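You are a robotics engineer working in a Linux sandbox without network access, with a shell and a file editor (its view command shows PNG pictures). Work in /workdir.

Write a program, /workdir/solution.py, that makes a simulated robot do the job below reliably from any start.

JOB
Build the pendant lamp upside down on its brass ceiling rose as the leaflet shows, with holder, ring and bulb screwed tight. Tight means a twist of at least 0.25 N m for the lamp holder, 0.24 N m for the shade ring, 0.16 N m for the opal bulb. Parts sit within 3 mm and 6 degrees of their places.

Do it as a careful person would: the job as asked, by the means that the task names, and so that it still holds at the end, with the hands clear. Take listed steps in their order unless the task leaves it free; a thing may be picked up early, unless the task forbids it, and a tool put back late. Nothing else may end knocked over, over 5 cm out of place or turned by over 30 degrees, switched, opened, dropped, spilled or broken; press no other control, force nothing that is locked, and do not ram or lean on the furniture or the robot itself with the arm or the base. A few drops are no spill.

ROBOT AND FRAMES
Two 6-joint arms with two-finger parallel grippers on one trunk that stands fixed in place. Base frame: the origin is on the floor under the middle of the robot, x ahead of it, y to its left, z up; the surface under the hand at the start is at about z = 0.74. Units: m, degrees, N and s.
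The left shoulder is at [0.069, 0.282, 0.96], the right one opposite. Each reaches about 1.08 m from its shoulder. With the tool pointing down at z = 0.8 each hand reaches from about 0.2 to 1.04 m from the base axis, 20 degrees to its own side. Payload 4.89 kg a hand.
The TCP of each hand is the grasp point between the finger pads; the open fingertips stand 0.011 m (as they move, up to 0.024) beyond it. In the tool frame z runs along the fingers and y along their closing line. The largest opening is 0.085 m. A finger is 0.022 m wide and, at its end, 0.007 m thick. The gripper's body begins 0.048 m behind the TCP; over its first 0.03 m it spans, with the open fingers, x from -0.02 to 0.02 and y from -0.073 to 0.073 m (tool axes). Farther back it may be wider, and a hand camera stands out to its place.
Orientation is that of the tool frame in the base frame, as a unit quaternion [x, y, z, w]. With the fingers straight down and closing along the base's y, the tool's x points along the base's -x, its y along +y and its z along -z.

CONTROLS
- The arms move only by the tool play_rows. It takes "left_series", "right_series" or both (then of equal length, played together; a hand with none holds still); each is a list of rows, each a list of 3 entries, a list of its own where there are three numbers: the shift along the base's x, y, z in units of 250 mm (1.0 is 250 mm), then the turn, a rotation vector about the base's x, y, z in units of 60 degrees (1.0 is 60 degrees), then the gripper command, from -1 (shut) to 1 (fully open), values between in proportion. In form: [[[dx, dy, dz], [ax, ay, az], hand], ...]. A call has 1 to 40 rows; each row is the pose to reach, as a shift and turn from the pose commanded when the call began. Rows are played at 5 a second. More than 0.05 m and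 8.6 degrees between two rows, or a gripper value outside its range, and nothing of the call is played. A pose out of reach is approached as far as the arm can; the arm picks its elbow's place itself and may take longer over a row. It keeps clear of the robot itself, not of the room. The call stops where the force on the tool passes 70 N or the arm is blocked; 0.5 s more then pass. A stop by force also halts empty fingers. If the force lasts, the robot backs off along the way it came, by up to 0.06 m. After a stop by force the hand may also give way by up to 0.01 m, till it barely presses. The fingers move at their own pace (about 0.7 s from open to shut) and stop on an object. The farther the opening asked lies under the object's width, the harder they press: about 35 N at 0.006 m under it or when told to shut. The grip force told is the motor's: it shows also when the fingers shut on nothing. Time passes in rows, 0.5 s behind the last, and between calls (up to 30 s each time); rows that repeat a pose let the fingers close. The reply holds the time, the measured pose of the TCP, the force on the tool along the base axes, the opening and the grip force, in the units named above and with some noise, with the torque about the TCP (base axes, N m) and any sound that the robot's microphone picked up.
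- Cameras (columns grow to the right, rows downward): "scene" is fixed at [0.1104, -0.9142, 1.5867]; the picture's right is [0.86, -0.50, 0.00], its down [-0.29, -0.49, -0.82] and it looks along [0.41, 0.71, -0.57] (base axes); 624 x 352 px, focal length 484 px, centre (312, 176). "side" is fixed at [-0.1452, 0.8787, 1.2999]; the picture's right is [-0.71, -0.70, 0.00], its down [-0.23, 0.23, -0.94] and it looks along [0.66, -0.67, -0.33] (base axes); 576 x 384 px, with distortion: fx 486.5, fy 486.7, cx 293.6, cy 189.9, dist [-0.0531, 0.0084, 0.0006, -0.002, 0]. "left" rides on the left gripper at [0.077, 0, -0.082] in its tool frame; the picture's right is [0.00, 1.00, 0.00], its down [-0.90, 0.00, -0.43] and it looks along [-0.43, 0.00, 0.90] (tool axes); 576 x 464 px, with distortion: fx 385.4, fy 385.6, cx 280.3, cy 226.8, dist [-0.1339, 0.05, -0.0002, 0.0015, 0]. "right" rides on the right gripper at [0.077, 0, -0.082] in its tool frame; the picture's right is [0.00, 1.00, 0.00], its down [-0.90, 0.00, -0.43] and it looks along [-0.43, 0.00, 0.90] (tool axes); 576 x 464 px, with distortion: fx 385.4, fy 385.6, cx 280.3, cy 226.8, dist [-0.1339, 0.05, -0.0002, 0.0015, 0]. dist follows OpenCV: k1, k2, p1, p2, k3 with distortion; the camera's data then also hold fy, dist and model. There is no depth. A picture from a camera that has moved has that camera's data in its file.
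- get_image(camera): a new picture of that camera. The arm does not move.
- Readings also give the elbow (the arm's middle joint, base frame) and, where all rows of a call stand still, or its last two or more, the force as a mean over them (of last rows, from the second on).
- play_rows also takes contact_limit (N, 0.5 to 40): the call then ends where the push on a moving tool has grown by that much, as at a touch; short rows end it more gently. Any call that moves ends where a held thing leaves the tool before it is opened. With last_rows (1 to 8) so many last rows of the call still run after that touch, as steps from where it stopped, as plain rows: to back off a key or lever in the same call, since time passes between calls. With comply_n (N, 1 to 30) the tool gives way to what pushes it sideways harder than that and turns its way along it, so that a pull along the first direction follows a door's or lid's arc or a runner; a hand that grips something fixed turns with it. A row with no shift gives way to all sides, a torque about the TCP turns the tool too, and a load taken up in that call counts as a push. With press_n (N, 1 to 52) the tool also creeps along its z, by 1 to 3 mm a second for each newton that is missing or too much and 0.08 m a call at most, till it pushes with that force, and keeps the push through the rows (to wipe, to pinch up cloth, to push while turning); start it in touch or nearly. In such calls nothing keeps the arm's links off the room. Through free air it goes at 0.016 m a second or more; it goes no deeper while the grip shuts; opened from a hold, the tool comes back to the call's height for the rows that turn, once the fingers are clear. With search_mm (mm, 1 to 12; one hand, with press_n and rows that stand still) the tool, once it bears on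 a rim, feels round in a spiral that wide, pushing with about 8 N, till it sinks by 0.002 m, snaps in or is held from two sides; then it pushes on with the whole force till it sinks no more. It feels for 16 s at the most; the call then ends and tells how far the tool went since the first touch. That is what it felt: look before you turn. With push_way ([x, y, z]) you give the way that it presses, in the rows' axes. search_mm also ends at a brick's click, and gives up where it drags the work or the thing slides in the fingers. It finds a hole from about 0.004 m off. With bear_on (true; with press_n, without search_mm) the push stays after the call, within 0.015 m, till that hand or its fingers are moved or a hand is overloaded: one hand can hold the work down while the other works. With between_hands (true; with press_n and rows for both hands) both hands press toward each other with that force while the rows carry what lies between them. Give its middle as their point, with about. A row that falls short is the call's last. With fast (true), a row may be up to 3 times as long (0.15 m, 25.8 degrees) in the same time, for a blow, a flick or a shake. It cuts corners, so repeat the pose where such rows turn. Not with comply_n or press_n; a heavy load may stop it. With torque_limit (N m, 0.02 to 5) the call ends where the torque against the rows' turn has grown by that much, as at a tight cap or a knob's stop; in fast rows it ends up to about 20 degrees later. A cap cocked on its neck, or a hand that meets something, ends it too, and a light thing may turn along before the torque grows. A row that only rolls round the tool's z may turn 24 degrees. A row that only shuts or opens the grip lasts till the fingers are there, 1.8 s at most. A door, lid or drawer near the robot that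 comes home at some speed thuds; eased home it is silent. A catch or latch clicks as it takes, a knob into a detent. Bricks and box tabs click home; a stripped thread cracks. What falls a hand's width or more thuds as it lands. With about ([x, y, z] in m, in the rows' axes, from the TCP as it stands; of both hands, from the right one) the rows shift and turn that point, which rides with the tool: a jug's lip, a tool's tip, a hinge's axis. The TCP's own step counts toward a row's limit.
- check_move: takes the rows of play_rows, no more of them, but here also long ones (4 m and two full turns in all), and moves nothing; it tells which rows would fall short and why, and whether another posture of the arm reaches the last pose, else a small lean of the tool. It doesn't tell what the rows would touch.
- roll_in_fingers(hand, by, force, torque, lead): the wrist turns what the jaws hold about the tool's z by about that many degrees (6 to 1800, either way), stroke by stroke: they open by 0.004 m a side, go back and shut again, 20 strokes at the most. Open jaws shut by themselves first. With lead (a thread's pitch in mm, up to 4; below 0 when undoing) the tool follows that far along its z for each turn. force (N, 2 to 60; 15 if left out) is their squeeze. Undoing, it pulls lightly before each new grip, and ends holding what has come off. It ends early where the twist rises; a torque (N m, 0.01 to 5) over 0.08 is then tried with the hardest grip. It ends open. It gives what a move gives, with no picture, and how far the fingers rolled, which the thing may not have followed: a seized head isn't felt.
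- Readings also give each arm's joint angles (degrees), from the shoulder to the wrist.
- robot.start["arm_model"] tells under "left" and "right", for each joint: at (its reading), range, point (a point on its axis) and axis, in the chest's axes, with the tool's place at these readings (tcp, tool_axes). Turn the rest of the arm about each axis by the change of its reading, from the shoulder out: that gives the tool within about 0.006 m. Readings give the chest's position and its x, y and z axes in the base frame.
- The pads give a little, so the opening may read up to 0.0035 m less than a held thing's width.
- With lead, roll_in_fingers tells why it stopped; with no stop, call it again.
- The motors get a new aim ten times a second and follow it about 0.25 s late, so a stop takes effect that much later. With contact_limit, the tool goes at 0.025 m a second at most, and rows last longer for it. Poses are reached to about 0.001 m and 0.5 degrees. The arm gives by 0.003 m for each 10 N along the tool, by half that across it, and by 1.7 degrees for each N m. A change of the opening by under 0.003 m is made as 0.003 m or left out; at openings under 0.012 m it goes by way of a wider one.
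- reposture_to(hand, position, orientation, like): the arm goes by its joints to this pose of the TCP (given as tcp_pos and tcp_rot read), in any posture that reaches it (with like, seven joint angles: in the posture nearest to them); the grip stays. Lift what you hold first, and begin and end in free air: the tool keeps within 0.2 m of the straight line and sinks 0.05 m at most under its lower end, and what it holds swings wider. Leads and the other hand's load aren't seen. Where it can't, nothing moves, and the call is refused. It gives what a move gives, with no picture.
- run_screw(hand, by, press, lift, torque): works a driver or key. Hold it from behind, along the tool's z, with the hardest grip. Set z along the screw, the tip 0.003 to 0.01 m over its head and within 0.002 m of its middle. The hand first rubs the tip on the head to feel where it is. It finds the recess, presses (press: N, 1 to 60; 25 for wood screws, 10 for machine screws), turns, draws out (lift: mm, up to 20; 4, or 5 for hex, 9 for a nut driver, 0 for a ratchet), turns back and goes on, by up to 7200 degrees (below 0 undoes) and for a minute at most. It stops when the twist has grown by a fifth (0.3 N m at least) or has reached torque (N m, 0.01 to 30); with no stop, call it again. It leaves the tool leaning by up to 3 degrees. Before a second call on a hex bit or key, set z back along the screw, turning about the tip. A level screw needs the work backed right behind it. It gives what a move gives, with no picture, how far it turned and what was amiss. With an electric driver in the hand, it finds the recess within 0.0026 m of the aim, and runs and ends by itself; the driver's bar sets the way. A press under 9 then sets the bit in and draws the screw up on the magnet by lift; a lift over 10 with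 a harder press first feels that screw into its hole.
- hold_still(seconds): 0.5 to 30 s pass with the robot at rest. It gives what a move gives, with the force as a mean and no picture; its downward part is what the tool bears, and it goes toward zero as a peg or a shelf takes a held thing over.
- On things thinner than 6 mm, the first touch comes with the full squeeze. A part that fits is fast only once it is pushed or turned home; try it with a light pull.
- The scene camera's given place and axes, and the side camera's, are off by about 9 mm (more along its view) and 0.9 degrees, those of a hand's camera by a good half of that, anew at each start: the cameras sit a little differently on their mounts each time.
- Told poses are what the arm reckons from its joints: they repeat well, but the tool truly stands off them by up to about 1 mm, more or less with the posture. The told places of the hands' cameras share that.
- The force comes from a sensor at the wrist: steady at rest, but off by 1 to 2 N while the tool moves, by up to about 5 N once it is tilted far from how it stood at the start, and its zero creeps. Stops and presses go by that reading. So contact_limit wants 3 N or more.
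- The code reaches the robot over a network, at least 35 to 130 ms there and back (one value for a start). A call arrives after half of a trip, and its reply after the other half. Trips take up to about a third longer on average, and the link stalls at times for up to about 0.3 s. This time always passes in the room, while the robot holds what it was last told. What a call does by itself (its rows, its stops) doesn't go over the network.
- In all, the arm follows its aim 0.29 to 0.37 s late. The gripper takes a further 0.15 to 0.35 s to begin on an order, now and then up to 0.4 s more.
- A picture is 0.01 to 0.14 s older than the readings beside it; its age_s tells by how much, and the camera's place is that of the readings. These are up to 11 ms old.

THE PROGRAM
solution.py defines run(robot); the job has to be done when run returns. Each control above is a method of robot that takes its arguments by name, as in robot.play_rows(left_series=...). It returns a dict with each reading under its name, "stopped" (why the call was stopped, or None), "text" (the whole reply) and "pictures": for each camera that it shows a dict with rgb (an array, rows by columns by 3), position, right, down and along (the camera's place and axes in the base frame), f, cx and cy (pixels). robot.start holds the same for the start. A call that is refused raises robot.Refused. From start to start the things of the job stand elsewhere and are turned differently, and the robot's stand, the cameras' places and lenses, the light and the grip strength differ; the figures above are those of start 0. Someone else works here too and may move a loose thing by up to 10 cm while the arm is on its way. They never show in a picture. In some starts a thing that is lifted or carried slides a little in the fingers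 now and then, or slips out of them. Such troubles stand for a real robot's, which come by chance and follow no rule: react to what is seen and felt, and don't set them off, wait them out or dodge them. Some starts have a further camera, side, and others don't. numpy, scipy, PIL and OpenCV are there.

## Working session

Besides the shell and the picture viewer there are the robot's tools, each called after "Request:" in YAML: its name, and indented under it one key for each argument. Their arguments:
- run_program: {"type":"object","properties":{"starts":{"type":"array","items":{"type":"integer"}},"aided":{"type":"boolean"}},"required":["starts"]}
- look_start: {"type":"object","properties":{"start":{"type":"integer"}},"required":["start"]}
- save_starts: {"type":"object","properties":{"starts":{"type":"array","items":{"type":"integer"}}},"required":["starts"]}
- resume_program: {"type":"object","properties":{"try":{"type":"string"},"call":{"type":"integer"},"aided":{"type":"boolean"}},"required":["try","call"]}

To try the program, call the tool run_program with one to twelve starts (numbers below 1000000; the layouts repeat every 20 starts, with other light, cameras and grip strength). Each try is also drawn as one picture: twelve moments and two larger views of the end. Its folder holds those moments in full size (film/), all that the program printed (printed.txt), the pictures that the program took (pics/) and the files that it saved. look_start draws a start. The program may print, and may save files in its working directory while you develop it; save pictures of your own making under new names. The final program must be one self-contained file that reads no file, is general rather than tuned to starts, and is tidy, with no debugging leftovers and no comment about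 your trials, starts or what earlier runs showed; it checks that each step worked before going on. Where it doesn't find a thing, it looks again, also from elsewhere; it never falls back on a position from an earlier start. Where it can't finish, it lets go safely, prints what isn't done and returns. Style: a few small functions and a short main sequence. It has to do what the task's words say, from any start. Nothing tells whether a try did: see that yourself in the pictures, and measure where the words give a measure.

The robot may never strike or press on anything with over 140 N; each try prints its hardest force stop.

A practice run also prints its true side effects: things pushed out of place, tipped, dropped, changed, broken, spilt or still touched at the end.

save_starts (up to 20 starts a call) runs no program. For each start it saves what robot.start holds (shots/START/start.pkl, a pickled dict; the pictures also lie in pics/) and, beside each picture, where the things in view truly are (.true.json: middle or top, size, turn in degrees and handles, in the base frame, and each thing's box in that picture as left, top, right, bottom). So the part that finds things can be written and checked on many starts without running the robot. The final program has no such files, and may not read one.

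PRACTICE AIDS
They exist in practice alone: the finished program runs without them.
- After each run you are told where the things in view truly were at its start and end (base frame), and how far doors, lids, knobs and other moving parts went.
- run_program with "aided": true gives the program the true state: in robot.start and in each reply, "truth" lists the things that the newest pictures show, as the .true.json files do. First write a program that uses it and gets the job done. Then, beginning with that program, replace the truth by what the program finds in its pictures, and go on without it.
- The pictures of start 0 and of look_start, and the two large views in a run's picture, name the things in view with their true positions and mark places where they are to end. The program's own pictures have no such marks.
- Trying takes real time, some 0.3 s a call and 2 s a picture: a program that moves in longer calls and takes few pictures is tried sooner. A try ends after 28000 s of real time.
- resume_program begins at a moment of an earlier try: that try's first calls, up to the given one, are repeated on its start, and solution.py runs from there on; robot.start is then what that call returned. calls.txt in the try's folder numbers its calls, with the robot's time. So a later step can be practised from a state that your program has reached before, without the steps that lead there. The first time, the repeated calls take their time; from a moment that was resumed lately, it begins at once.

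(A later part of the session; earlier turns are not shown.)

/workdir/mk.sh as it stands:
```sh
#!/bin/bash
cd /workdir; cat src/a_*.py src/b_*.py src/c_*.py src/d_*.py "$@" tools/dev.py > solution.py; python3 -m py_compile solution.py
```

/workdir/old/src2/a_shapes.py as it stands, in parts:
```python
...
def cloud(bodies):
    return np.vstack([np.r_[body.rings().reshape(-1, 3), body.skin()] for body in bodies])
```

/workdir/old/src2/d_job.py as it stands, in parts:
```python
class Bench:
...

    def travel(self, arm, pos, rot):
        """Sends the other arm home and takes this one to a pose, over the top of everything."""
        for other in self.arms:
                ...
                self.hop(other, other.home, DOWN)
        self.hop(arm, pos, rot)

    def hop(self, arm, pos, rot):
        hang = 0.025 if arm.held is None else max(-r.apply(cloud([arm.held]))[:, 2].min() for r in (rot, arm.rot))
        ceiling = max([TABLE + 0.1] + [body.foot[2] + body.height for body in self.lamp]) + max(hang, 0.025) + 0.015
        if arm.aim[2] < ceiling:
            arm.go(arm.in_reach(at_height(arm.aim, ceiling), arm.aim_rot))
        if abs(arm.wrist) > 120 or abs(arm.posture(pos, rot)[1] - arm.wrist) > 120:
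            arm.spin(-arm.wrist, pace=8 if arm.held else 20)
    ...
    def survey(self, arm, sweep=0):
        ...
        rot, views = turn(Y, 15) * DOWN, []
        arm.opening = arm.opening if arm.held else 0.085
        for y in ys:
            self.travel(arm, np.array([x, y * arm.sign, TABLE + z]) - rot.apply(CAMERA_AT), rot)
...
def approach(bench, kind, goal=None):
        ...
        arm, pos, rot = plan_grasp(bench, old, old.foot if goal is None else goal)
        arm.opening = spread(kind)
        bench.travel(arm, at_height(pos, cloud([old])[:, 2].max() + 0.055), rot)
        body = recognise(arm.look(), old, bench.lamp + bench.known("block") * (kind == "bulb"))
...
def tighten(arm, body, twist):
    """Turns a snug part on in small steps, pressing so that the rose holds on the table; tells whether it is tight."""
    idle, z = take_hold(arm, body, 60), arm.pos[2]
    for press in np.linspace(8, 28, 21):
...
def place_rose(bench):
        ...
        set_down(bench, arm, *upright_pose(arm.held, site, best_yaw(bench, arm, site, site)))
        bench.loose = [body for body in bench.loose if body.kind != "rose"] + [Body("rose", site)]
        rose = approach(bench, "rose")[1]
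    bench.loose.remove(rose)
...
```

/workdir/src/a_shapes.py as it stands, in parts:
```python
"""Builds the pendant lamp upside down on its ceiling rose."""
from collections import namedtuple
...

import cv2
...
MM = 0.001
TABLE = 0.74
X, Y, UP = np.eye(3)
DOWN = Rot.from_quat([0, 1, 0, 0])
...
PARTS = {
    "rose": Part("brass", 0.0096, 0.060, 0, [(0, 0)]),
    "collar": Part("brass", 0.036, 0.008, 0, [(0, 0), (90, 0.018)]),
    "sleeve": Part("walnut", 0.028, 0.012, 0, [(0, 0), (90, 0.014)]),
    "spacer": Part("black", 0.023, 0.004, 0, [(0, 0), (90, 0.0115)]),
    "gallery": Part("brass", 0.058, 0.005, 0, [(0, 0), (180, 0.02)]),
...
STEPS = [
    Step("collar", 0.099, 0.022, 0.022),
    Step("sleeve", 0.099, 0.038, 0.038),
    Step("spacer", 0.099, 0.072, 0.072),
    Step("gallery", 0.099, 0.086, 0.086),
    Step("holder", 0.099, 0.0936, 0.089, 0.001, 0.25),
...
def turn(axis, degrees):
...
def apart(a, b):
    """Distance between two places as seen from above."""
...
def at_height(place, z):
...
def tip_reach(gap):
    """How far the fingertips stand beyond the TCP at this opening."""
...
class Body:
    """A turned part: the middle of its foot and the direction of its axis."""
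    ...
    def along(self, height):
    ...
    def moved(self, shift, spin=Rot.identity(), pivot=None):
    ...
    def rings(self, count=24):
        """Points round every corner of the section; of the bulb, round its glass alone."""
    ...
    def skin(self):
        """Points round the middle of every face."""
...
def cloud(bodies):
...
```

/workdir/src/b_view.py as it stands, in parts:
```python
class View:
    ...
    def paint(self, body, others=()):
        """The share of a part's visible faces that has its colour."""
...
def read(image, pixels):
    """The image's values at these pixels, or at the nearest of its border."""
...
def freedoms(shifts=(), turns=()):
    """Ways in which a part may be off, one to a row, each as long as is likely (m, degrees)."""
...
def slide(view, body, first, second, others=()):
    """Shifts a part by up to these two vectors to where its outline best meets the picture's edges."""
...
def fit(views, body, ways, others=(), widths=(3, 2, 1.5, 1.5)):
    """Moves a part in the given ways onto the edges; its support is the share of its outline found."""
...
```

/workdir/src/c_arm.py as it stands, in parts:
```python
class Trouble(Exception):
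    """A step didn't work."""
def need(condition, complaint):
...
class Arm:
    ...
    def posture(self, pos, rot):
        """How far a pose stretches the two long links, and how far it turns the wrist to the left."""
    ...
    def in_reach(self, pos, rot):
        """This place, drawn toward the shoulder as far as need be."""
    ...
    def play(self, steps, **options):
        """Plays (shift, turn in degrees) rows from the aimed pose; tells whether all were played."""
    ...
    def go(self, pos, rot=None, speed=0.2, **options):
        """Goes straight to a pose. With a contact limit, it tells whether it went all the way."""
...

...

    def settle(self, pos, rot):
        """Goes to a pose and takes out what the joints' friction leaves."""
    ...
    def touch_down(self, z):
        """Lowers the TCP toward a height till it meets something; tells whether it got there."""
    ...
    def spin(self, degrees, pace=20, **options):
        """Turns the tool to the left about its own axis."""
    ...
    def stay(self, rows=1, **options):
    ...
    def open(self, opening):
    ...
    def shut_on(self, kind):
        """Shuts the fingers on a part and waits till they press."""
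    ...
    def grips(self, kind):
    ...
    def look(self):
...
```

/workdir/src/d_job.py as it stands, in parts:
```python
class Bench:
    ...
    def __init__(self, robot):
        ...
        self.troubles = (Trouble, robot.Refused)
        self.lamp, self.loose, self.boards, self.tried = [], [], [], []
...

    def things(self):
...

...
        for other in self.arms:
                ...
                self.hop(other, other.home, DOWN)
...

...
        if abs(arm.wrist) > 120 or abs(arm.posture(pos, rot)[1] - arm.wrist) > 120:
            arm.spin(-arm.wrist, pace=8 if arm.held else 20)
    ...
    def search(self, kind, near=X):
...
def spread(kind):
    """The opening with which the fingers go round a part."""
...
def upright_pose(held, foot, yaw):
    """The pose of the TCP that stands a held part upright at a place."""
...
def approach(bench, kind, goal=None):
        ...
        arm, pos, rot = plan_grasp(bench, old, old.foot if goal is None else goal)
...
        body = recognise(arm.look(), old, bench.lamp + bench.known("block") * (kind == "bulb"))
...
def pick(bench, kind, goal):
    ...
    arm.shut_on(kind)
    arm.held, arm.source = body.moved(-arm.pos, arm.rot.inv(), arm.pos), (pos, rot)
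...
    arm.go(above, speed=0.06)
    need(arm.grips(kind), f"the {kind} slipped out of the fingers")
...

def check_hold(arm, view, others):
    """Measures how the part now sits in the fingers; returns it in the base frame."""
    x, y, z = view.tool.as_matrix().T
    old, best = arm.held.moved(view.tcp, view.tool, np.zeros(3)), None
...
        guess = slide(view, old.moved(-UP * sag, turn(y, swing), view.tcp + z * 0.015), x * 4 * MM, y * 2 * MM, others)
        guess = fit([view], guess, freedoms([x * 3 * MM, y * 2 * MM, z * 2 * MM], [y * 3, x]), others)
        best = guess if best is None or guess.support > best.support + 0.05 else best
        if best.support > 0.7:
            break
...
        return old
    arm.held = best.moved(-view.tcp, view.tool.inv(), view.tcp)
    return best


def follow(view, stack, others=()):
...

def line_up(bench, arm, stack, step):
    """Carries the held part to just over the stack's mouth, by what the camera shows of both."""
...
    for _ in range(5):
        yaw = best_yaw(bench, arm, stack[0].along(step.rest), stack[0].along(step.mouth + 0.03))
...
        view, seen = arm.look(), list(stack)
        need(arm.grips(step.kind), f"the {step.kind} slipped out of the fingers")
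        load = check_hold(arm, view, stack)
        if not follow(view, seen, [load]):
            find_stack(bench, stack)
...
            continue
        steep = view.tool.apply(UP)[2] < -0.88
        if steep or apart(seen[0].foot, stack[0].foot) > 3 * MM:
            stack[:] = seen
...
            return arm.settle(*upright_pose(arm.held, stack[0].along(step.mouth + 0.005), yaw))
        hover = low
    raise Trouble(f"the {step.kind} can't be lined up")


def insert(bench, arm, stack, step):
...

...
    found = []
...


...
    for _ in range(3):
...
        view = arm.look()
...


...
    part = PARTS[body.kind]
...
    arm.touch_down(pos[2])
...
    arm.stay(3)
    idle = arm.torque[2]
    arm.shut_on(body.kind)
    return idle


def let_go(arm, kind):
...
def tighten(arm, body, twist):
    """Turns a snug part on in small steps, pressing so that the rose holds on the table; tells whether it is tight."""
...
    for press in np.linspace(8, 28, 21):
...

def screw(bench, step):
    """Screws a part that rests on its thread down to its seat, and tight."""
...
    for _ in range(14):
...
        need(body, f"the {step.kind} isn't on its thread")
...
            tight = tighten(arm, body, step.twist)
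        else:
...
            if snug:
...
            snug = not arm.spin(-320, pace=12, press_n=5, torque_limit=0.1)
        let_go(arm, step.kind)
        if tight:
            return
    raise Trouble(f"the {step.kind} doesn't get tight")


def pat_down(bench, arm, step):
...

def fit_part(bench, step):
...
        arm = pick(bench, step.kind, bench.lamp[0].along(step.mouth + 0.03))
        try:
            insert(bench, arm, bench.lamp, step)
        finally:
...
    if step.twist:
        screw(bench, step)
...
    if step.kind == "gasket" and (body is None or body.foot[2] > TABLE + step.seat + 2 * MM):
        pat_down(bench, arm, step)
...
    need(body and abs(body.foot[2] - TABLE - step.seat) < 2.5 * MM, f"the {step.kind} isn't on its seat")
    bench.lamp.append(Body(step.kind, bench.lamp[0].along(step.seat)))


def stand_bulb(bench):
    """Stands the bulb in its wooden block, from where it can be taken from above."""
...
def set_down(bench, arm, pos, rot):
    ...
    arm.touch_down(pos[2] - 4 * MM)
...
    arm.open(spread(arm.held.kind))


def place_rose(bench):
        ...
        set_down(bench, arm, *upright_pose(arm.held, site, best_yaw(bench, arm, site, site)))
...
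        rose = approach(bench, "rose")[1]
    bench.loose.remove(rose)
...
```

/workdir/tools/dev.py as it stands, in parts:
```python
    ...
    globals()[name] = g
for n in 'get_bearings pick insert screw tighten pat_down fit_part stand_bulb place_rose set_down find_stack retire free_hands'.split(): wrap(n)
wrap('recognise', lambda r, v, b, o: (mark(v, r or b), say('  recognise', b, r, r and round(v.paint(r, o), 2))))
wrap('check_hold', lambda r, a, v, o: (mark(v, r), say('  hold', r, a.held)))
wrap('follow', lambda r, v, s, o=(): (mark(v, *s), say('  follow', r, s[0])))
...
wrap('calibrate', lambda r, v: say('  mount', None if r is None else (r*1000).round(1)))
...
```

```bash
cd /workdir && cp -r src old/src2 && python3 - <<'EOF'
import re
p='src/a_shapes.py'; s=open(p).read()
s=s.replace('''    return np.vstack([np.r_[body.rings().reshape(-1, 3), body.skin()] for body in bodies])''','''    return np.vstack([np.r_[body.rings().reshape(-1, 3), body.skin(), [body.foot]] for body in bodies])''')
open(p,'w').write(s)

p='src/d_job.py'; s=open(p).read()
def swap(name,new):
    global s
    m=re.search(r'^def '+name+r'\(.*?(?=^def |\Z)',s,re.S|re.M); assert m,name
    s=s[:m.start()]+new.strip('\n')+'\n\n\n'+s[m.end():]
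s=s.replace('''        self.lamp, self.loose, self.boards, self.tried = [], [], [], []
''','''        self.lamp, self.loose, self.boards, self.tried = [], [], [], []
        self.top = TABLE + 0.1
''')
s=s.replace('''        hang = 0.025 if arm.held is None else max(-r.apply(cloud([arm.held]))[:, 2].min() for r in (rot, arm.rot))
        ceiling = max([TABLE + 0.1] + [body.foot[2] + body.height for body in self.lamp]) + max(hang, 0.025) + 0.015
        if arm.aim[2] < ceiling:
            arm.go(arm.in_reach(at_height(arm.aim, ceiling), arm.aim_rot))
''','''        hang = 0 if arm.held is None else max(-r.apply(cloud([arm.held]))[:, 2].min() for r in (rot, arm.rot))
        ceiling = self.top + max(hang, 0.025) + 0.02 if apart(arm.aim, pos) > 0.01 else max(pos[2], arm.aim[2])
        arm.rise(ceiling)
''')
swap('check_hold','''
def check_hold(arm, view, others):
    """Measures how the part now sits in the fingers; returns it in the base frame."""
    x, y, z = view.tool.as_matrix().T
    old, best = arm.held.moved(view.tcp, view.tool, np.zeros(3)), None
    for swing, sag in product((0, -10, 10, -20, 20), (0, 4 * MM, 8 * MM)):
        guess = slide(view, old.moved(-UP * sag, turn(y, swing), view.tcp + z * 0.015), x * 4 * MM, y * 2 * MM, others)
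        guess = fit([view], guess, freedoms([x * 3 * MM, y * 2 * MM, z * 2 * MM], [y * 3, x]), others)
        best = guess if best is None or guess.support > best.support + 0.05 else best
        if best.support > 0.7:
            break
    if best.support < 0.55:
        return old
    arm.held = best.moved(-view.tcp, view.tool.inv(), view.tcp)
    return best
''')
swap('line_up','''
def line_up(bench, arm, stack, step):
    """Carries the held part to just over the stack's mouth, by what the camera shows of both."""
    low = step.mouth + 0.015
    hover = high = max(low, cloud(stack)[:, 2].max() - TABLE + 0.014)
    for _ in range(5):
        yaw = best_yaw(bench, arm, stack[0].along(step.rest), stack[0].along(step.mouth + 0.03))
        bench.travel(arm, *upright_pose(arm.held, stack[0].along(hover), yaw))
        view, seen = arm.look(), list(stack)
        need(arm.grips(step.kind), f"the {step.kind} slipped out of the fingers")
        load = check_hold(arm, view, stack)
        if not follow(view, seen, [load]):
            find_stack(bench, stack)
            hover = high
            continue
        steep = view.tool.apply(UP)[2] < -0.88
        if steep or apart(seen[0].foot, stack[0].foot) > 3 * MM:
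            stack[:] = seen
        if load.support and load.tilt < 3 and apart(load.foot, stack[0].foot) < 5 * MM and hover == low:
            return arm.settle(*upright_pose(arm.held, stack[0].along(step.mouth + 0.005), yaw))
        hover = low
    raise Trouble(f"the {step.kind} can't be lined up")
''')
swap('measure','''
def measure(view, lamp, step):
    """The step's part as a picture shows it on the lamp, anywhere from its seat up to the mouth, or None."""
    found = []
    for z in np.arange(step.seat, step.mouth + 4 * MM, 6 * MM):
        guess = slide(view, Body(step.kind, lamp[0].along(z)), UP * 3 * MM, view.tool.apply(Y) * MM, lamp)
        found.append(fit([view], guess, freedoms([X * MM, Y * MM, UP * 3 * MM]), lamp))
    return max((body for body in found if body.support > 0.45 and view.paint(body, lamp) > 0.25),
               key=lambda body: body.support, default=None)


def inspect(bench, step, wrist=0):
    """Looks at the lamp with the nearer hand, its wrist wound to this angle; returns the arm and the step's part, if seen."""
    for _ in range(3):
        arm = min(bench.arms, key=lambda arm: apart(arm.shoulder, bench.lamp[0].foot) + 0.1 * apart(arm.pos, bench.lamp[0].foot))
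        part = Body(step.kind, bench.lamp[0].along(step.rest))
        over = at_height(part.foot, max(TABLE + step.mouth, part.foot[2] + part.height) + 0.03)
        bench.travel(arm, over, turn(UP, wrist - arm.posture(over, DOWN)[1]) * DOWN, max(spread(step.kind), 0.06))
        view = arm.look()
        if follow(view, bench.lamp, [part]):
            return arm, measure(view, bench.lamp, step)
        find_stack(bench, bench.lamp)
    raise Trouble("the lamp isn't where it seems to be")
''')
swap('take_hold','''
def take_hold(arm, body):
    """Grips a part on the lamp from straight above; returns the twist that the idle wrist reads."""
    part = PARTS[body.kind]
    pos = body.along(part.tips + tip_reach(part.width))
    arm.settle(at_height(pos, arm.aim[2]), arm.aim_rot)
    arm.touch_down(pos[2])
    need(arm.pos[2] < pos[2] + 3 * MM, f"the fingers met something on their way to the {body.kind}")
    arm.stay(3)
    idle = arm.torque[2]
    arm.shut_on(body.kind)
    return idle
''')
s=s.replace('idle, z = take_hold(arm, body, 60), arm.pos[2]','idle, z = take_hold(arm, body), arm.pos[2]')
swap('screw','''
def screw(bench, step):
    """Screws a part that rests on its thread down to its seat, and tight."""
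    snug = tight = False
    for _ in range(14):
        arm, body = inspect(bench, step, 60 if snug else 160)
        need(body, f"the {step.kind} isn't on its thread")
        body = Body(step.kind, at_height(bench.lamp[0].foot, max(body.foot[2], TABLE + step.seat)))
        if snug and body.foot[2] < TABLE + step.seat + 2 * MM:
            tight = tighten(arm, body, step.twist)
        else:
            take_hold(arm, body)
            if snug:
                arm.spin(100, pace=12, press_n=2)
            snug = not arm.spin(-320, pace=12, press_n=5, torque_limit=0.1)
        let_go(arm, step.kind)
        if tight:
            return
    raise Trouble(f"the {step.kind} doesn't get tight")
''')
swap('fit_part','''
def fit_part(bench, step):
    """One step of the leaflet, checked with the camera. A second try first sees how far the first has come."""
    body = inspect(bench, step)[1] if bench.tried else None
    if body is None or body.foot[2] > TABLE + step.rest + 2.5 * MM:
        bench.loose += [body] if body else []
        arm = pick(bench, step.kind, bench.lamp[0].along(step.mouth + 0.03))
        bench.top = max(bench.top, TABLE + step.mouth)
        try:
            insert(bench, arm, bench.lamp, step)
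        finally:
            bench.top = max(bench.top, TABLE + step.mouth + Body(step.kind, UP).height)
    if step.twist:
        screw(bench, step)
    arm, body = inspect(bench, step)
    if step.kind == "gasket" and (body is None or body.foot[2] > TABLE + step.seat + 2 * MM):
        pat_down(bench, arm, step)
        body = inspect(bench, step)[1]
    need(body and abs(body.foot[2] - TABLE - step.seat) < 2.5 * MM, f"the {step.kind} isn't on its seat")
    bench.lamp.append(Body(step.kind, bench.lamp[0].along(step.seat)))
''')
s=s.replace('''        bench.top = max(bench.top, TABLE + step.mouth)
''','')
# the opening is set once the hand is clear
s=s.replace('''    def travel(self, arm, pos, rot):
        """Sends the other arm home and takes this one to a pose, over the top of everything."""''','''    def travel(self, arm, pos, rot, opening=0.085):
        """Sends the other arm home and takes this one to a pose."""''')
s=s.replace('''        self.hop(arm, pos, rot)

    def hop(self, arm, pos, rot):
''','''        self.hop(arm, pos, rot, opening)

    def hop(self, arm, pos, rot, opening=0.085):
        """Goes up, over the top of everything and down again. Empty fingers take the opening on the way."""
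''')
s=s.replace('''        arm.rise(ceiling)
''','''        arm.rise(ceiling)
        arm.opening = arm.opening if arm.held else opening
''')
s=s.replace('''        arm.opening = arm.opening if arm.held else 0.085
''','')
s=s.replace('''        arm.opening = spread(kind)
        bench.travel(arm, at_height(pos, cloud([old])[:, 2].max() + 0.055), rot)''','''        bench.travel(arm, at_height(pos, cloud([old])[:, 2].max() + 0.055), rot, spread(kind))''')
s=s.replace('''    arm.held, arm.source = body.moved(-arm.pos, arm.rot.inv(), arm.pos), (pos, rot)
''','''    arm.held, arm.source = body.moved(-arm.pos, arm.rot.inv(), arm.pos), (pos, rot)
    bench.loose.remove(body)
''')
s=s.replace('''    arm.open(spread(arm.held.kind))
    arm.go(arm.aim + UP * 0.04)''','''    bench.loose.append(arm.load())
    arm.open(spread(arm.held.kind))''')
s=s.replace('''        bench.loose = [body for body in bench.loose if body.kind != "rose"] + [Body("rose", site)]
''','''        bench.loose[-1] = Body("rose", site)
''')
open(p,'w').write(s.rstrip('\n')+'\n')

p='src/c_arm.py'; s=open(p).read()
s=s.replace('''    def settle(self, pos, rot):''','''    def rise(self, z):
        """Goes up to a height, straight as far as the arm reaches."""
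        heights = np.linspace(self.aim[2], z, int(abs(z - self.aim[2]) / 0.025) + 2)[1:]
        if z > self.aim[2] + MM:
            way = [(self.in_reach(at_height(self.aim, height), self.aim_rot) - self.aim, np.zeros(3)) for height in heights]
            need(self.play(way), f"the {self.side} arm {self.reply['stopped']}")

    def settle(self, pos, rot):''')
open(p,'w').write(s)
p='src/a_shapes.py'; s=open(p).read()
s=s.replace('from collections import namedtuple\n','from collections import namedtuple\nfrom itertools import product\n')
open(p,'w').write(s)
p='tools/dev.py'; s=open(p).read()
s=s.replace("wrap('measure', lambda r, b, *a: (r and mark(r.view, r), say('  measure', r, r and round(r.view.paint(r, b.lamp), 2))))","wrap('measure', lambda r, v, lamp, st: (r and mark(v, r), LOG[v.n].update(inspect=STEPS.index(st), lamp=lamp[0].foot), say('  measure', r, r and round(v.paint(r, lamp), 2))))")
open(p,'w').write(s)
EOF
./mk.sh
```

```text
(no output)
```

Request:
run_program:
  starts: [20,21,22,23]
  aided: true

```text
start 20: the program ran to its end; ended at 1230 s after 764 calls; force stops 0; side effects: none; picture: runs/017_start20/film.png
truly, at the start (base frame, m): brass ceiling rose middle [0.707, -0.062, 0.789], turned -17.0 degrees; brass collar middle [0.547, 0.011, 0.748], turned 63.0 degrees; walnut sleeve middle [0.785, 0.295, 0.757], turned -116.0 degrees; knurled spacer middle [0.641, 0.339, 0.747], turned -71.0 degrees; brass gallery middle [0.633, 0.101, 0.75], turned -91.0 degrees; shade gasket middle [0.793, 0.187, 0.757], turned -110.0 degrees; shade gasket middle [0.761, 0.101, 0.757], turned -110.0 degrees; green glass shade middle [0.734, -0.273, 0.764], turned -11.0 degrees; lamp holder middle [0.59, 0.266, 0.768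], turned 88.0 degrees; shade ring middle [0.532, 0.115, 0.747], turned -116.0 degrees; opal bulb middle [0.535, -0.22, 0.761], turned -105.0 degrees; bulb holder middle [0.565, -0.31, 0.752], turned -90.0 degrees; gasket holder middle [0.777, 0.144, 0.747], turned -110.0 degrees
truly, at the end (base frame, m): brass ceiling rose middle [0.696, -0.052, 0.789], turned -124.0 degrees; brass collar middle [0.695, -0.053, 0.77], turned -54.0 degrees; walnut sleeve middle [0.695, -0.053, 0.795], turned 76.0 degrees; knurled spacer middle [0.696, -0.052, 0.819], turned 154.0 degrees; brass gallery middle [0.696, -0.053, 0.836], turned 147.0 degrees; shade gasket middle [0.695, -0.052, 0.864], turned 125.0 degrees; shade gasket middle [0.697, -0.053, 0.856], turned 130.0 degrees; green glass shade middle [0.695, -0.051, 0.882], turned -92.0 degrees; lamp holder middle [0.696, -0.052, 0.857], turned -65.0 degrees; shade ring middle [0.696, -0.052, 0.873], turned 119.0 degrees; opal bulb middle [0.696, -0.052, 0.905], turned -13.0 degrees; bulb holder middle [0.566, -0.31, 0.752], turned -90.0 degrees
Trouble: the lamp isn't where it seems to be.
Trouble: the lamp isn't where it seems to be.
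Trouble: the lamp isn't where it seems to be.
Trouble: the lamp isn't where it seems to be.
Trouble: the lamp isn't where it seems to be.
Not fitted: bulb.

start 21: the program ran to its end; ended at 1200 s after 801 calls; force stops 0; side effects: none; picture: runs/017_start21/film.png
truly, at the start (base frame, m): brass ceiling rose middle [0.748, 0.065, 0.789], turned 67.0 degrees; brass collar middle [0.709, 0.181, 0.748], turned 116.0 degrees; walnut sleeve middle [0.577, 0.1, 0.757], turned -1.0 degrees; knurled spacer middle [0.967, 0.189, 0.747], turned 82.0 degrees; brass gallery middle [0.875, 0.101, 0.75], turned 177.0 degrees; shade gasket middle [0.832, 0.311, 0.757], turned -79.0 degrees; shade gasket middle [0.85, 0.221, 0.757], turned -79.0 degrees; green glass shade middle [0.863, -0.184, 0.764], turned -56.0 degrees; lamp holder middle [0.706, 0.28, 0.768], turned -166.0 degrees; shade ring middle [0.608, -0.118, 0.747], turned -9.0 degrees; opal bulb middle [0.677, -0.163, 0.761], turned 158.0 degrees; bulb holder middle [0.665, -0.26, 0.752], turned -90.0 degrees
truly, at the end (base frame, m): brass ceiling rose middle [0.756, 0.064, 0.789], turned -16.0 degrees; brass collar middle [0.756, 0.065, 0.77], turned 28.0 degrees; walnut sleeve middle [0.756, 0.064, 0.795], turned -81.0 degrees; knurled spacer middle [0.756, 0.065, 0.819], turned -22.0 degrees; brass gallery middle [0.756, 0.064, 0.836], turned 87.0 degrees; shade gasket middle [0.757, 0.065, 0.864], turned -136.0 degrees; shade gasket middle [0.755, 0.066, 0.856], turned -126.0 degrees; green glass shade middle [0.755, 0.065, 0.882], turned -93.0 degrees; lamp holder middle [0.756, 0.064, 0.857], turned 75.0 degrees; shade ring middle [0.756, 0.064, 0.873], turned -42.0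 degrees; opal bulb middle [0.756, 0.064, 0.905], turned -72.0 degrees; bulb holder middle [0.664, -0.26, 0.752], turned -90.0 degrees
Trouble: the lamp isn't where it seems to be.
Trouble: the lamp isn't where it seems to be.
Trouble: the lamp isn't where it seems to be.
Trouble: the lamp isn't where it seems to be.
Trouble: the lamp isn't where it seems to be.
Not fitted: bulb.

start 22: the program ran to its end; ended at 1381 s after 862 calls; force stops 0; side effects: none; picture: runs/017_start22/film.png
truly, at the start (base frame, m): brass ceiling rose middle [0.674, -0.086, 0.789], turned 144.0 degrees; brass collar middle [0.61, 0.134, 0.748], turned -145.0 degrees; walnut sleeve middle [0.76, 0.263, 0.757], turned -13.0 degrees; knurled spacer middle [0.711, 0.205, 0.747], turned 9.0 degrees; brass gallery middle [0.769, 0.402, 0.75], turned -70.0 degrees; shade gasket middle [0.884, 0.228, 0.757], turned -88.0 degrees; shade gasket middle [0.887, 0.136, 0.757], turned -88.0 degrees; green glass shade middle [0.834, -0.35, 0.764], turned 135.0 degrees; lamp holder middle [0.767, 0.07, 0.768], turned 41.0 degrees; shade ring middle [0.865, 0.019, 0.747], turned -170.0 degrees; opal bulb middle [0.835, -0.104, 0.761], turned -4.0 degrees; bulb holder middle [0.665, -0.26, 0.752], turned -90.0 degrees; gasket holder middle [0.885, 0.182, 0.747], turned -88.0 degrees
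truly, at the end (base frame, m): brass ceiling rose middle [0.664, -0.071, 0.789], turned 93.0 degrees; brass collar middle [0.664, -0.071, 0.77], turned 149.0 degrees; walnut sleeve middle [0.664, -0.071, 0.795], turned -104.0 degrees; knurled spacer middle [0.664, -0.071, 0.819], turned -14.0 degrees; brass gallery middle [0.665, -0.071, 0.836], turned -167.0 degrees; shade gasket middle [0.665, -0.071, 0.864], turned -168.0 degrees; shade gasket middle [0.665, -0.072, 0.856], turned 180.0 degrees; green glass shade middle [0.665, -0.07, 0.882], turned 89.0 degrees; lamp holder middle [0.664, -0.071, 0.857], turned -37.0 degrees; shade ring middle [0.664, -0.071, 0.873], turned 118.0 degrees; opal bulb middle [0.664, -0.071, 0.905], turned -114.0 degrees; bulb holder middle [0.665, -0.26, 0.752], turned -90.0 degrees
Trouble: the left arm stopped in row 5 (left hand): the held thing left the tool; the commanded pose is now th
Trouble: the shade can't be lined up.
Trouble: the lamp isn't where it seems to be.
Trouble: the lamp isn't where it seems to be.
Trouble: the lamp isn't where it seems to be.
Trouble: the lamp isn't where it seems to be.
Trouble: the lamp isn't where it seems to be.
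Not fitted: bulb.

start 23: the program ran to its end; ended at 674 s after 441 calls; force stops 0; side effects: none; picture: runs/017_start23/film.png
truly, at the start (base frame, m): brass ceiling rose middle [0.744, 0.062, 0.789], turned -100.0 degrees; brass collar middle [0.868, 0.211, 0.748], turned 37.0 degrees; walnut sleeve middle [0.754, 0.272, 0.757], turned 164.0 degrees; knurled spacer middle [0.607, 0.228, 0.747], turned 69.0 degrees; brass gallery middle [0.919, 0.026, 0.75], turned -158.0 degrees; shade gasket middle [0.911, 0.392, 0.757], turned -105.0 degrees; shade gasket middle [0.887, 0.303, 0.757], turned -105.0 degrees; green glass shade middle [0.808, -0.246, 0.764], turned 176.0 degrees; lamp holder middle [0.672, 0.387, 0.768], turned -110.0 degrees; shade ring middle [0.607, 0.002, 0.747], turned -55.0 degrees; opal bulb middle [0.679, -0.275, 0.761], turned 1.0 degrees; bulb holder middle [0.665, -0.16, 0.752], turned -90.0 degrees; gasket holder middle [0.899, 0.348, 0.747], turned -105.0 degrees
truly, at the end (base frame, m): brass ceiling rose middle [0.744, 0.063, 0.789], turned -110.0 degrees; brass collar middle [0.743, 0.062, 0.77], turned -53.0 degrees; walnut sleeve middle [0.743, 0.062, 0.795], turned 128.0 degrees; knurled spacer middle [0.743, 0.063, 0.819], turned 82.0 degrees; brass gallery middle [0.743, 0.063, 0.836], turned -159.0 degrees; shade gasket middle [0.911, 0.397, 0.757], turned -105.0 degrees; shade gasket middle [0.744, 0.062, 0.856], turned -117.0 degrees; green glass shade middle [0.743, 0.061, 0.882], turned 173.0 degrees; lamp holder middle [0.744, 0.063, 0.857], turned -163.0 degrees; shade ring middle [0.607, 0.002, 0.747], turned -55.0 degrees; opal bulb middle [0.665, -0.16, 0.781], turned 156.0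 degrees
Trouble: the left arm stopped in row 5 (left hand): the held thing left the tool; the commanded pose is now th
Trouble: the right arm stopped in row 5 (right hand): the held thing left the tool; the commanded pose is now 
Trouble: the shade isn't on its seat.
Trouble: the shade isn't on its seat.
Trouble: the shade isn't on its seat.
Trouble: the shade is nowhere to be seen.
Not fitted: shade, gasket, ring, bulb.
```

```bash
cd /workdir; cat > tr.sh <<'EOF'
#!/bin/bash
# usage: tr.sh run pattern before after [p]   (p: with plays)
d=$(ls -d /workdir/runs/*$([[ $1 == *_* ]] && echo $1 || echo _start$1) | tail -1)
if [ -n "$5" ]; then cat $d/trace.txt; else grep -v '    play' $d/trace.txt; fi | grep -m1 -B$3 -A$4 -- "$2" | cut -c1-${W:-170}
EOF
chmod +x tr.sh; ./tr.sh 20 'screw bulb' 8 24; echo; ./tr.sh 22 'fit_part shade' 0 42; echo; ./tr.sh 23 'fit_part shade' 0 50
```

```text
868   recognise <bulb [ 565.3 -309.2    4. ] s0.00> <bulb [ 565.1 -308.8    4. ] s0.86> 0.9
879 >> insert right bulb
884   look 63
884   hold <bulb [700.3 -52.6 179.7] ax [-0.003  0.007  1.   ] s0.68> <bulb [  -1.2    0.4 -682.4] ax [-0.004  0.01  -1.   ] s0.00>
884   follow True <rose [699.5 -54.7   0. ] s0.00>
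887   look 64
887   hold <bulb [699.6 -54.4 161. ] ax [-0.004 -0.007  1.   ] s0.71> <bulb [  -1.1    0.4 -682.8] ax [-0.     0.009 -1.   ] s0.00>
887   follow True <rose [699.5 -54.6   0. ] s0.00>
894 >> screw bulb
901   look 65
901   follow True <rose [698.9 -55.6   0. ] s0.00>
901   measure <bulb [699.9 -54.8 137.9] s0.92> 0.83
933   look 66
933   follow True <rose [698.2 -55.3   0. ] s0.00>
933   measure <bulb [699.5 -54.4 134.7] s0.98> 0.74
962   look 67
962   follow True <rose [695.7 -52.1   0. ] s0.00>
962   measure <bulb [697.2 -53.8 131.8] s0.99> 0.76
996   look 68
996   follow False <rose [695.7 -52.1   0. ] s0.00>
996 >> find_stack
1002   look 69
1004   look 70
1007   look 71
1015   look 72
1015   follow False <rose [696.2 -50.2   0. ] s0.00>
1015 >> find_stack
1020   look 73
1022   look 74
1025   look 75
1032   look 76
1032   follow False <rose [695.9 -50.1   0. ] s0.00>
1032 >> find_stack

586 >> fit_part shade
586 >> pick shade
586   plan <shade [ 833.4 -350.4    0. ] s0.66> right [ 0.8134 -0.425   0.7938] [-15.   0.   0.] [ 0.646 -4.451]
592   look 48
592   recognise <shade [ 833.4 -350.4    0. ] s0.66> <shade [ 834.8 -349.7    0. ] s0.81> 0.97
603 >> insert right shade
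608   look 49
608   hold <shade [675.  -84.6 159.7] ax [0.002 0.003 1.   ] s0.00> <shade [  -0.4   77.2 -686.4] ax [-0.    -0.002 -1.   ] s0.00>
608   follow True <rose [675.9 -84.3   0. ] s0.00>
610   look 50
610   hold <shade [675.  -84.5 159.8] ax [0.002 0.003 1.   ] s0.00> <shade [  -0.4   77.2 -686.4] ax [-0.    -0.002 -1.   ] s0.00>
610   follow True <rose [675.9 -84.2   0. ] s0.00>
612   look 51
612   hold <shade [675.  -84.6 159.8] ax [0.002 0.003 1.   ] s0.00> <shade [  -0.4   77.2 -686.4] ax [-0.    -0.002 -1.   ] s0.00>
612   follow True <rose [675.9 -84.3   0. ] s0.00>
614   look 52
614   hold <shade [675.  -84.5 159.8] ax [0.002 0.003 1.   ] s0.00> <shade [  -0.4   77.2 -686.4] ax [-0.    -0.002 -1.   ] s0.00>
614   follow True <rose [675.9 -84.2   0. ] s0.00>
616   look 53
616   hold <shade [675.  -84.6 159.8] ax [0.002 0.003 1.   ] s0.00> <shade [  -0.4   77.2 -686.4] ax [-0.    -0.002 -1.   ] s0.00>
616   follow True <rose [675.9 -84.3   0. ] s0.00>
616 PRINT Trouble: the shade can't be lined up.
616 >> free_hands
618 >> set_down right
628 >> fit_part shade
634   look 54
634   follow True <rose [675.9 -84.2   0. ] s0.00>
634   measure None None
634 >> pick shade
634   plan <shade [ 834.5 -349.3    0. ] ax [ 0.002 -0.002  1.   ] s0.00> right [ 0.8145 -0.2747  0.7939] [15.  0.  0.] [ 0.661 14.064]
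639   look 55
639   recognise <shade [ 834.5 -349.3    0. ] ax [ 0.002 -0.002  1.   ] s0.00> <shade [ 838.7 -351.1    0. ] ax [ 0.002 -0.002  1.   ] s0.82> 1.0
650 >> insert right shade
656   look 56
656   hold <shade [677.8 -83.1 158.1] ax [ 0.002 -0.005  1.   ] s0.80> <shade [  -3.2  -77.2 -684.9] ax [-0.004 -0.007 -1.   ] s0.00>
656   follow True <rose [675.6 -83.8   0. ] s0.00>
669   look 57
669   follow True <rose [676.1 -84.1   0. ] s0.00>
669   measure <shade [675.8 -82.8 117.4] s0.98> 0.99
669 >> fit_part gasket
669 >> pick gasket
669   plan <gasket [892.5 226.7   0. ] s0.72> left [0.8986 0.2494 0.763 ] [-15.   0.   0.] [  0.747 -12.439]
679   look 58

503 >> fit_part shade
503 >> pick shade
503   plan <shade [ 807.8 -245.9    0. ] s0.66> right [ 0.7878 -0.3206  0.7938] [-15.   0.   0.] [  0.627 -12.349]
512   look 47
512   recognise <shade [ 807.8 -245.9    0. ] s0.66> <shade [ 807.6 -245.4    0. ] s0.81> 0.98
523 PRINT Trouble: the right arm stopped in row 5 (right hand): the held thing left the tool; the commanded pose is now the measured one.
523 >> free_hands
525 >> fit_part shade
534   look 48
534   follow True <rose [742.6  62.5   0. ] s0.00>
534   measure None None
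534 >> pick shade
537   look 49
539   look 50
542   look 51
542   plan <shade [ 804.9 -254.7    0. ] s0.79> right [ 0.8249 -0.3294  0.7938] [15.  0.  0.] [ 0.663 18.186]
551   look 52
551   recognise <shade [ 804.9 -254.7    0. ] s0.79> <shade [ 804.7 -254.     0. ] s0.72> 0.98
562 >> insert right shade
567   look 53
567   hold <shade [740.5  61.2 159.1] ax [-0.008  0.009  1.   ] s0.79> <shade [   1.7   77.3 -684.5] ax [ 0.004  0.012 -1.   ] s0.00>
567   follow True <rose [742.9  62.    0. ] s0.00>
585   look 54
585   follow True <rose [742.7  62.5   0. ] s0.00>
585   measure None None
585 PRINT Trouble: the shade isn't on its seat.
585 >> free_hands
588 >> fit_part shade
590   look 55
590   follow True <rose [742.6  62.2   0. ] s0.00>
590   measure <shade [743.3  60.7 116.5] s0.87> 0.98
591   look 56
591   follow True <rose [742.6  62.3   0. ] s0.00>
591   measure None None
591 PRINT Trouble: the shade isn't on its seat.
591 >> free_hands
594 >> fit_part shade
595   look 57
595   follow True <rose [742.9  62.4   0. ] s0.00>
595   measure <shade [743.6  60.9 116.3] s0.98> 0.99
597   look 58
597   follow True <rose [742.9  62.4   0. ] s0.00>
597   measure None None
597 PRINT Trouble: the shade isn't on its seat.
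597 >> free_hands
600 >> fit_part shade
601   look 59
601   follow True <rose [742.7  62.3   0. ] s0.00>
601   measure None None
601 >> pick shade
605   look 60
```

```bash
cd /workdir && python3 - <<'EOF'
import sys; sys.path.insert(0,'tools')
from ov import *
ims=[]
for r,i in [(20,67),(20,68),(22,49),(22,56),(23,54),(23,55)]:
    ims.append(draw(load(r)[i],f'{r}/{i}'))
mont(ims,3,'tmp/a.png')
EOF
```

```text
(no output)
```

View /workdir/tmp/a.png

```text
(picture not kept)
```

```bash
cd /workdir && python3 - <<'EOF'
import sys; sys.path.insert(0,'tools')
from ov import *
L=load(23); print(L[54]['truth'][:2]); print([ (t['name'],t.get('middle')) for t in L[54]['truth']])
L=load(22); print([ (t['name'],t.get('middle')) for t in L[49]['truth']])
EOF
./tr.sh 22 'left the tool' 12 3 p; ./tr.sh 22 'PRINT' 3 16;  ./tr.sh 23 'left the tool' 3 3 p; ./tr.sh 23 'PRINT' 3 16;
```

```text
[{'name': 'brass ceiling rose', 'centre': [0.744, 0.063, 0.789], 'size': [0.11, 0.11, 0.099], 'yaw': -110.0, 'tilt': 0, 'foot_top_z': [0.74, 0.839]}, {'name': 'brass collar', 'centre': [0.743, 0.062, 0.77], 'size': [0.036, 0.036, 0.016], 'yaw': -53.0, 'tilt': 0, 'foot_top_z': [0.762, 0.778]}]
[('brass ceiling rose', None), ('brass collar', None), ('walnut sleeve', None), ('knurled spacer', None), ('brass gallery', None), ('shade gasket', None), ('shade gasket', None), ('green glass shade', None), ('lamp holder', None), ('shade ring', None), ('opal bulb', None), ('bulb holder', None), ('pendant leaflet', None), ('gasket holder', None)]
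[('brass ceiling rose', None), ('brass collar', None), ('walnut sleeve', None), ('knurled spacer', None), ('brass gallery', None), ('shade gasket', None), ('shade gasket', None), ('green glass shade', None), ('lamp holder', None), ('shade ring', None), ('opal bulb', None), ('bulb holder', None)]
195     play 111  l [711.5 205.  808.7] tilt 0.2 F [0.  0.2 0.5] T 0.01 gap 42.9 0.0 w 6.6  
195   look 22
195   recognise <spacer [711.4 204.9   0. ] s0.92> <spacer [711.4 205.    0. ] s0.85> 0.99
196     play 113  l [711.8 205.3 788.2] tilt 0.3 F [0.4 0.  0.1] T 0.03 gap 42.9 0.0 w 6.6  
197     play 114  l [711.7 205.3 788.2] tilt 0.2 F [ 0.5 -0.2  0.1] T 0.03 gap 42.9 0.1 w 6.6  
198     play 115  l [711.2 204.1 788.4] tilt 0.2 F [ 0.3  0.3 -0.1] T 0.02 gap 42.9 0.1 w 6.7  
199     play 116  l [711.7 205.2 788.4] tilt 0.3 F [ 0.   0.3 -0.1] T 0.01 gap 42.9 0.0 w 6.6  
201     play 117 conta=4 l [711.5 205.5 767.9] tilt 0.2 F [ 0.6 -0.5  0.3] T 0.01 gap 42.9 0.2 w 6.6  
203     play 118  l [711.5 205.5 767.9] tilt 0.3 F [ 0.3 -0.3  0.2] T 0.01 gap 22.4 30.8 w 6.6  
204     play 119  l [711.5 205.5 767.9] tilt 0.3 F [ 0.5 -0.2  0.2] T 0.01 gap 22.4 31.1 w 6.6  
206     play 120  l [711.6 205.2 808.5] tilt 0.3 F [-0.5  0.2 -0.6] T 0.0 gap 22.4 31.3 w 6.6  
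206 >> insert left spacer
208     play 121  l [711.7 204.9 921.2] tilt 0.3 F [ 0.  -0.1 -0.1] T 0.01 gap 13.7 0.1 w 6.6 stop 5 (left): the held thing left the tool; the commanded pose is now the m
208 PRINT Trouble: the left arm stopped in row 5 (left hand): the held thing left the tool; the commanded pose is now the measured one.
208 >> free_hands
209     play 122  l [711.7 204.9 921.4] tilt 0.3 F [ 0.1 -0.1  0. ] T 0.01 gap 25.5 0.0 w 6.6  
195   look 22
195   recognise <spacer [711.4 204.9   0. ] s0.92> <spacer [711.4 205.    0. ] s0.85> 0.99
206 >> insert left spacer
208 PRINT Trouble: the left arm stopped in row 5 (left hand): the held thing left the tool; the commanded pose is now the measured one.
208 >> free_hands
210 >> fit_part spacer
217   look 23
217   follow True <rose [674.3 -85.3   0. ] s0.00>
217   measure None None
217 >> pick spacer
224   look 24
226   look 25
228   look 26
228   plan <spacer [713.  212.1   0. ] s0.89> left [0.713  0.2121 0.7677] [-30.   0.   0.] [  0.575 -23.53 ]
234   look 27
234   recognise <spacer [713.  212.1   0. ] s0.89> <spacer [713.  212.5   0. ] s0.80> 0.99
245 >> insert left spacer
250   look 28
250   hold <spacer [674.6 -86.  112.7] ax [-0.009  0.011  1.   ] s0.78> <spacer [  -0.7    0.2 -711.7] ax [ 0.015  0.006 -1.   ] s0.00>
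250   follow True <rose [674.5 -85.3   0. ] s0.00>
188     play 116  l [607.2 228.2 767.7] tilt 0.4 F [-0.2  0.   0.4] T 0.0 gap 21.2 19.4 w 6.0  
190     play 117  l [606.7 228.1 808.5] tilt 0.4 F [-0.1  0.1 -0.6] T -0.02 gap 21.2 19.4 w 6.0  
190 >> insert left spacer
191     play 118  l [606.5 228.4 920.9] tilt 0.3 F [-0.4  0.3 -0.5] T -0.02 gap 14.8 0.1 w 6.0 stop 5 (left): the held thing left the tool; the commanded pose is now the 
191 PRINT Trouble: the left arm stopped in row 5 (left hand): the held thing left the tool; the commanded pose is now the measured one.
191 >> free_hands
192     play 119  l [606.6 228.3 920.9] tilt 0.4 F [-0.1  0.2 -0.6] T -0.01 gap 26.7 0.0 w 6.0  
178   look 23
178   recognise <spacer [607.8 227.7   0. ] s0.98> <spacer [606.7 228.3   0. ] s0.69> 1.0
190 >> insert left spacer
191 PRINT Trouble: the left arm stopped in row 5 (left hand): the held thing left the tool; the commanded pose is now the measured one.
191 >> free_hands
193 >> fit_part spacer
197   look 24
197   follow True <rose [743.4  61.8   0. ] s0.00>
197   measure None None
197 >> pick spacer
200   look 25
202   look 26
205   look 27
205   plan <spacer [621.  231.9   0. ] s0.95> left [0.621  0.2319 0.7677] [-30.   0.   0.] [  0.479 -24.454]
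210   look 28
210   recognise <spacer [621.  231.9   0. ] s0.95> <spacer [620.4 232.2   0. ] s0.68> 1.0
221 >> insert left spacer
226   look 29
226   hold <spacer [745.7  60.7 111.6] ax [-0.026  0.01   1.   ] s0.75> <spacer [  -0.9    0.2 -709.8] ax [ 0.029 -0.    -1.   ] s0.00>
226   follow True <rose [743.5  61.4   0. ] s0.00>
```

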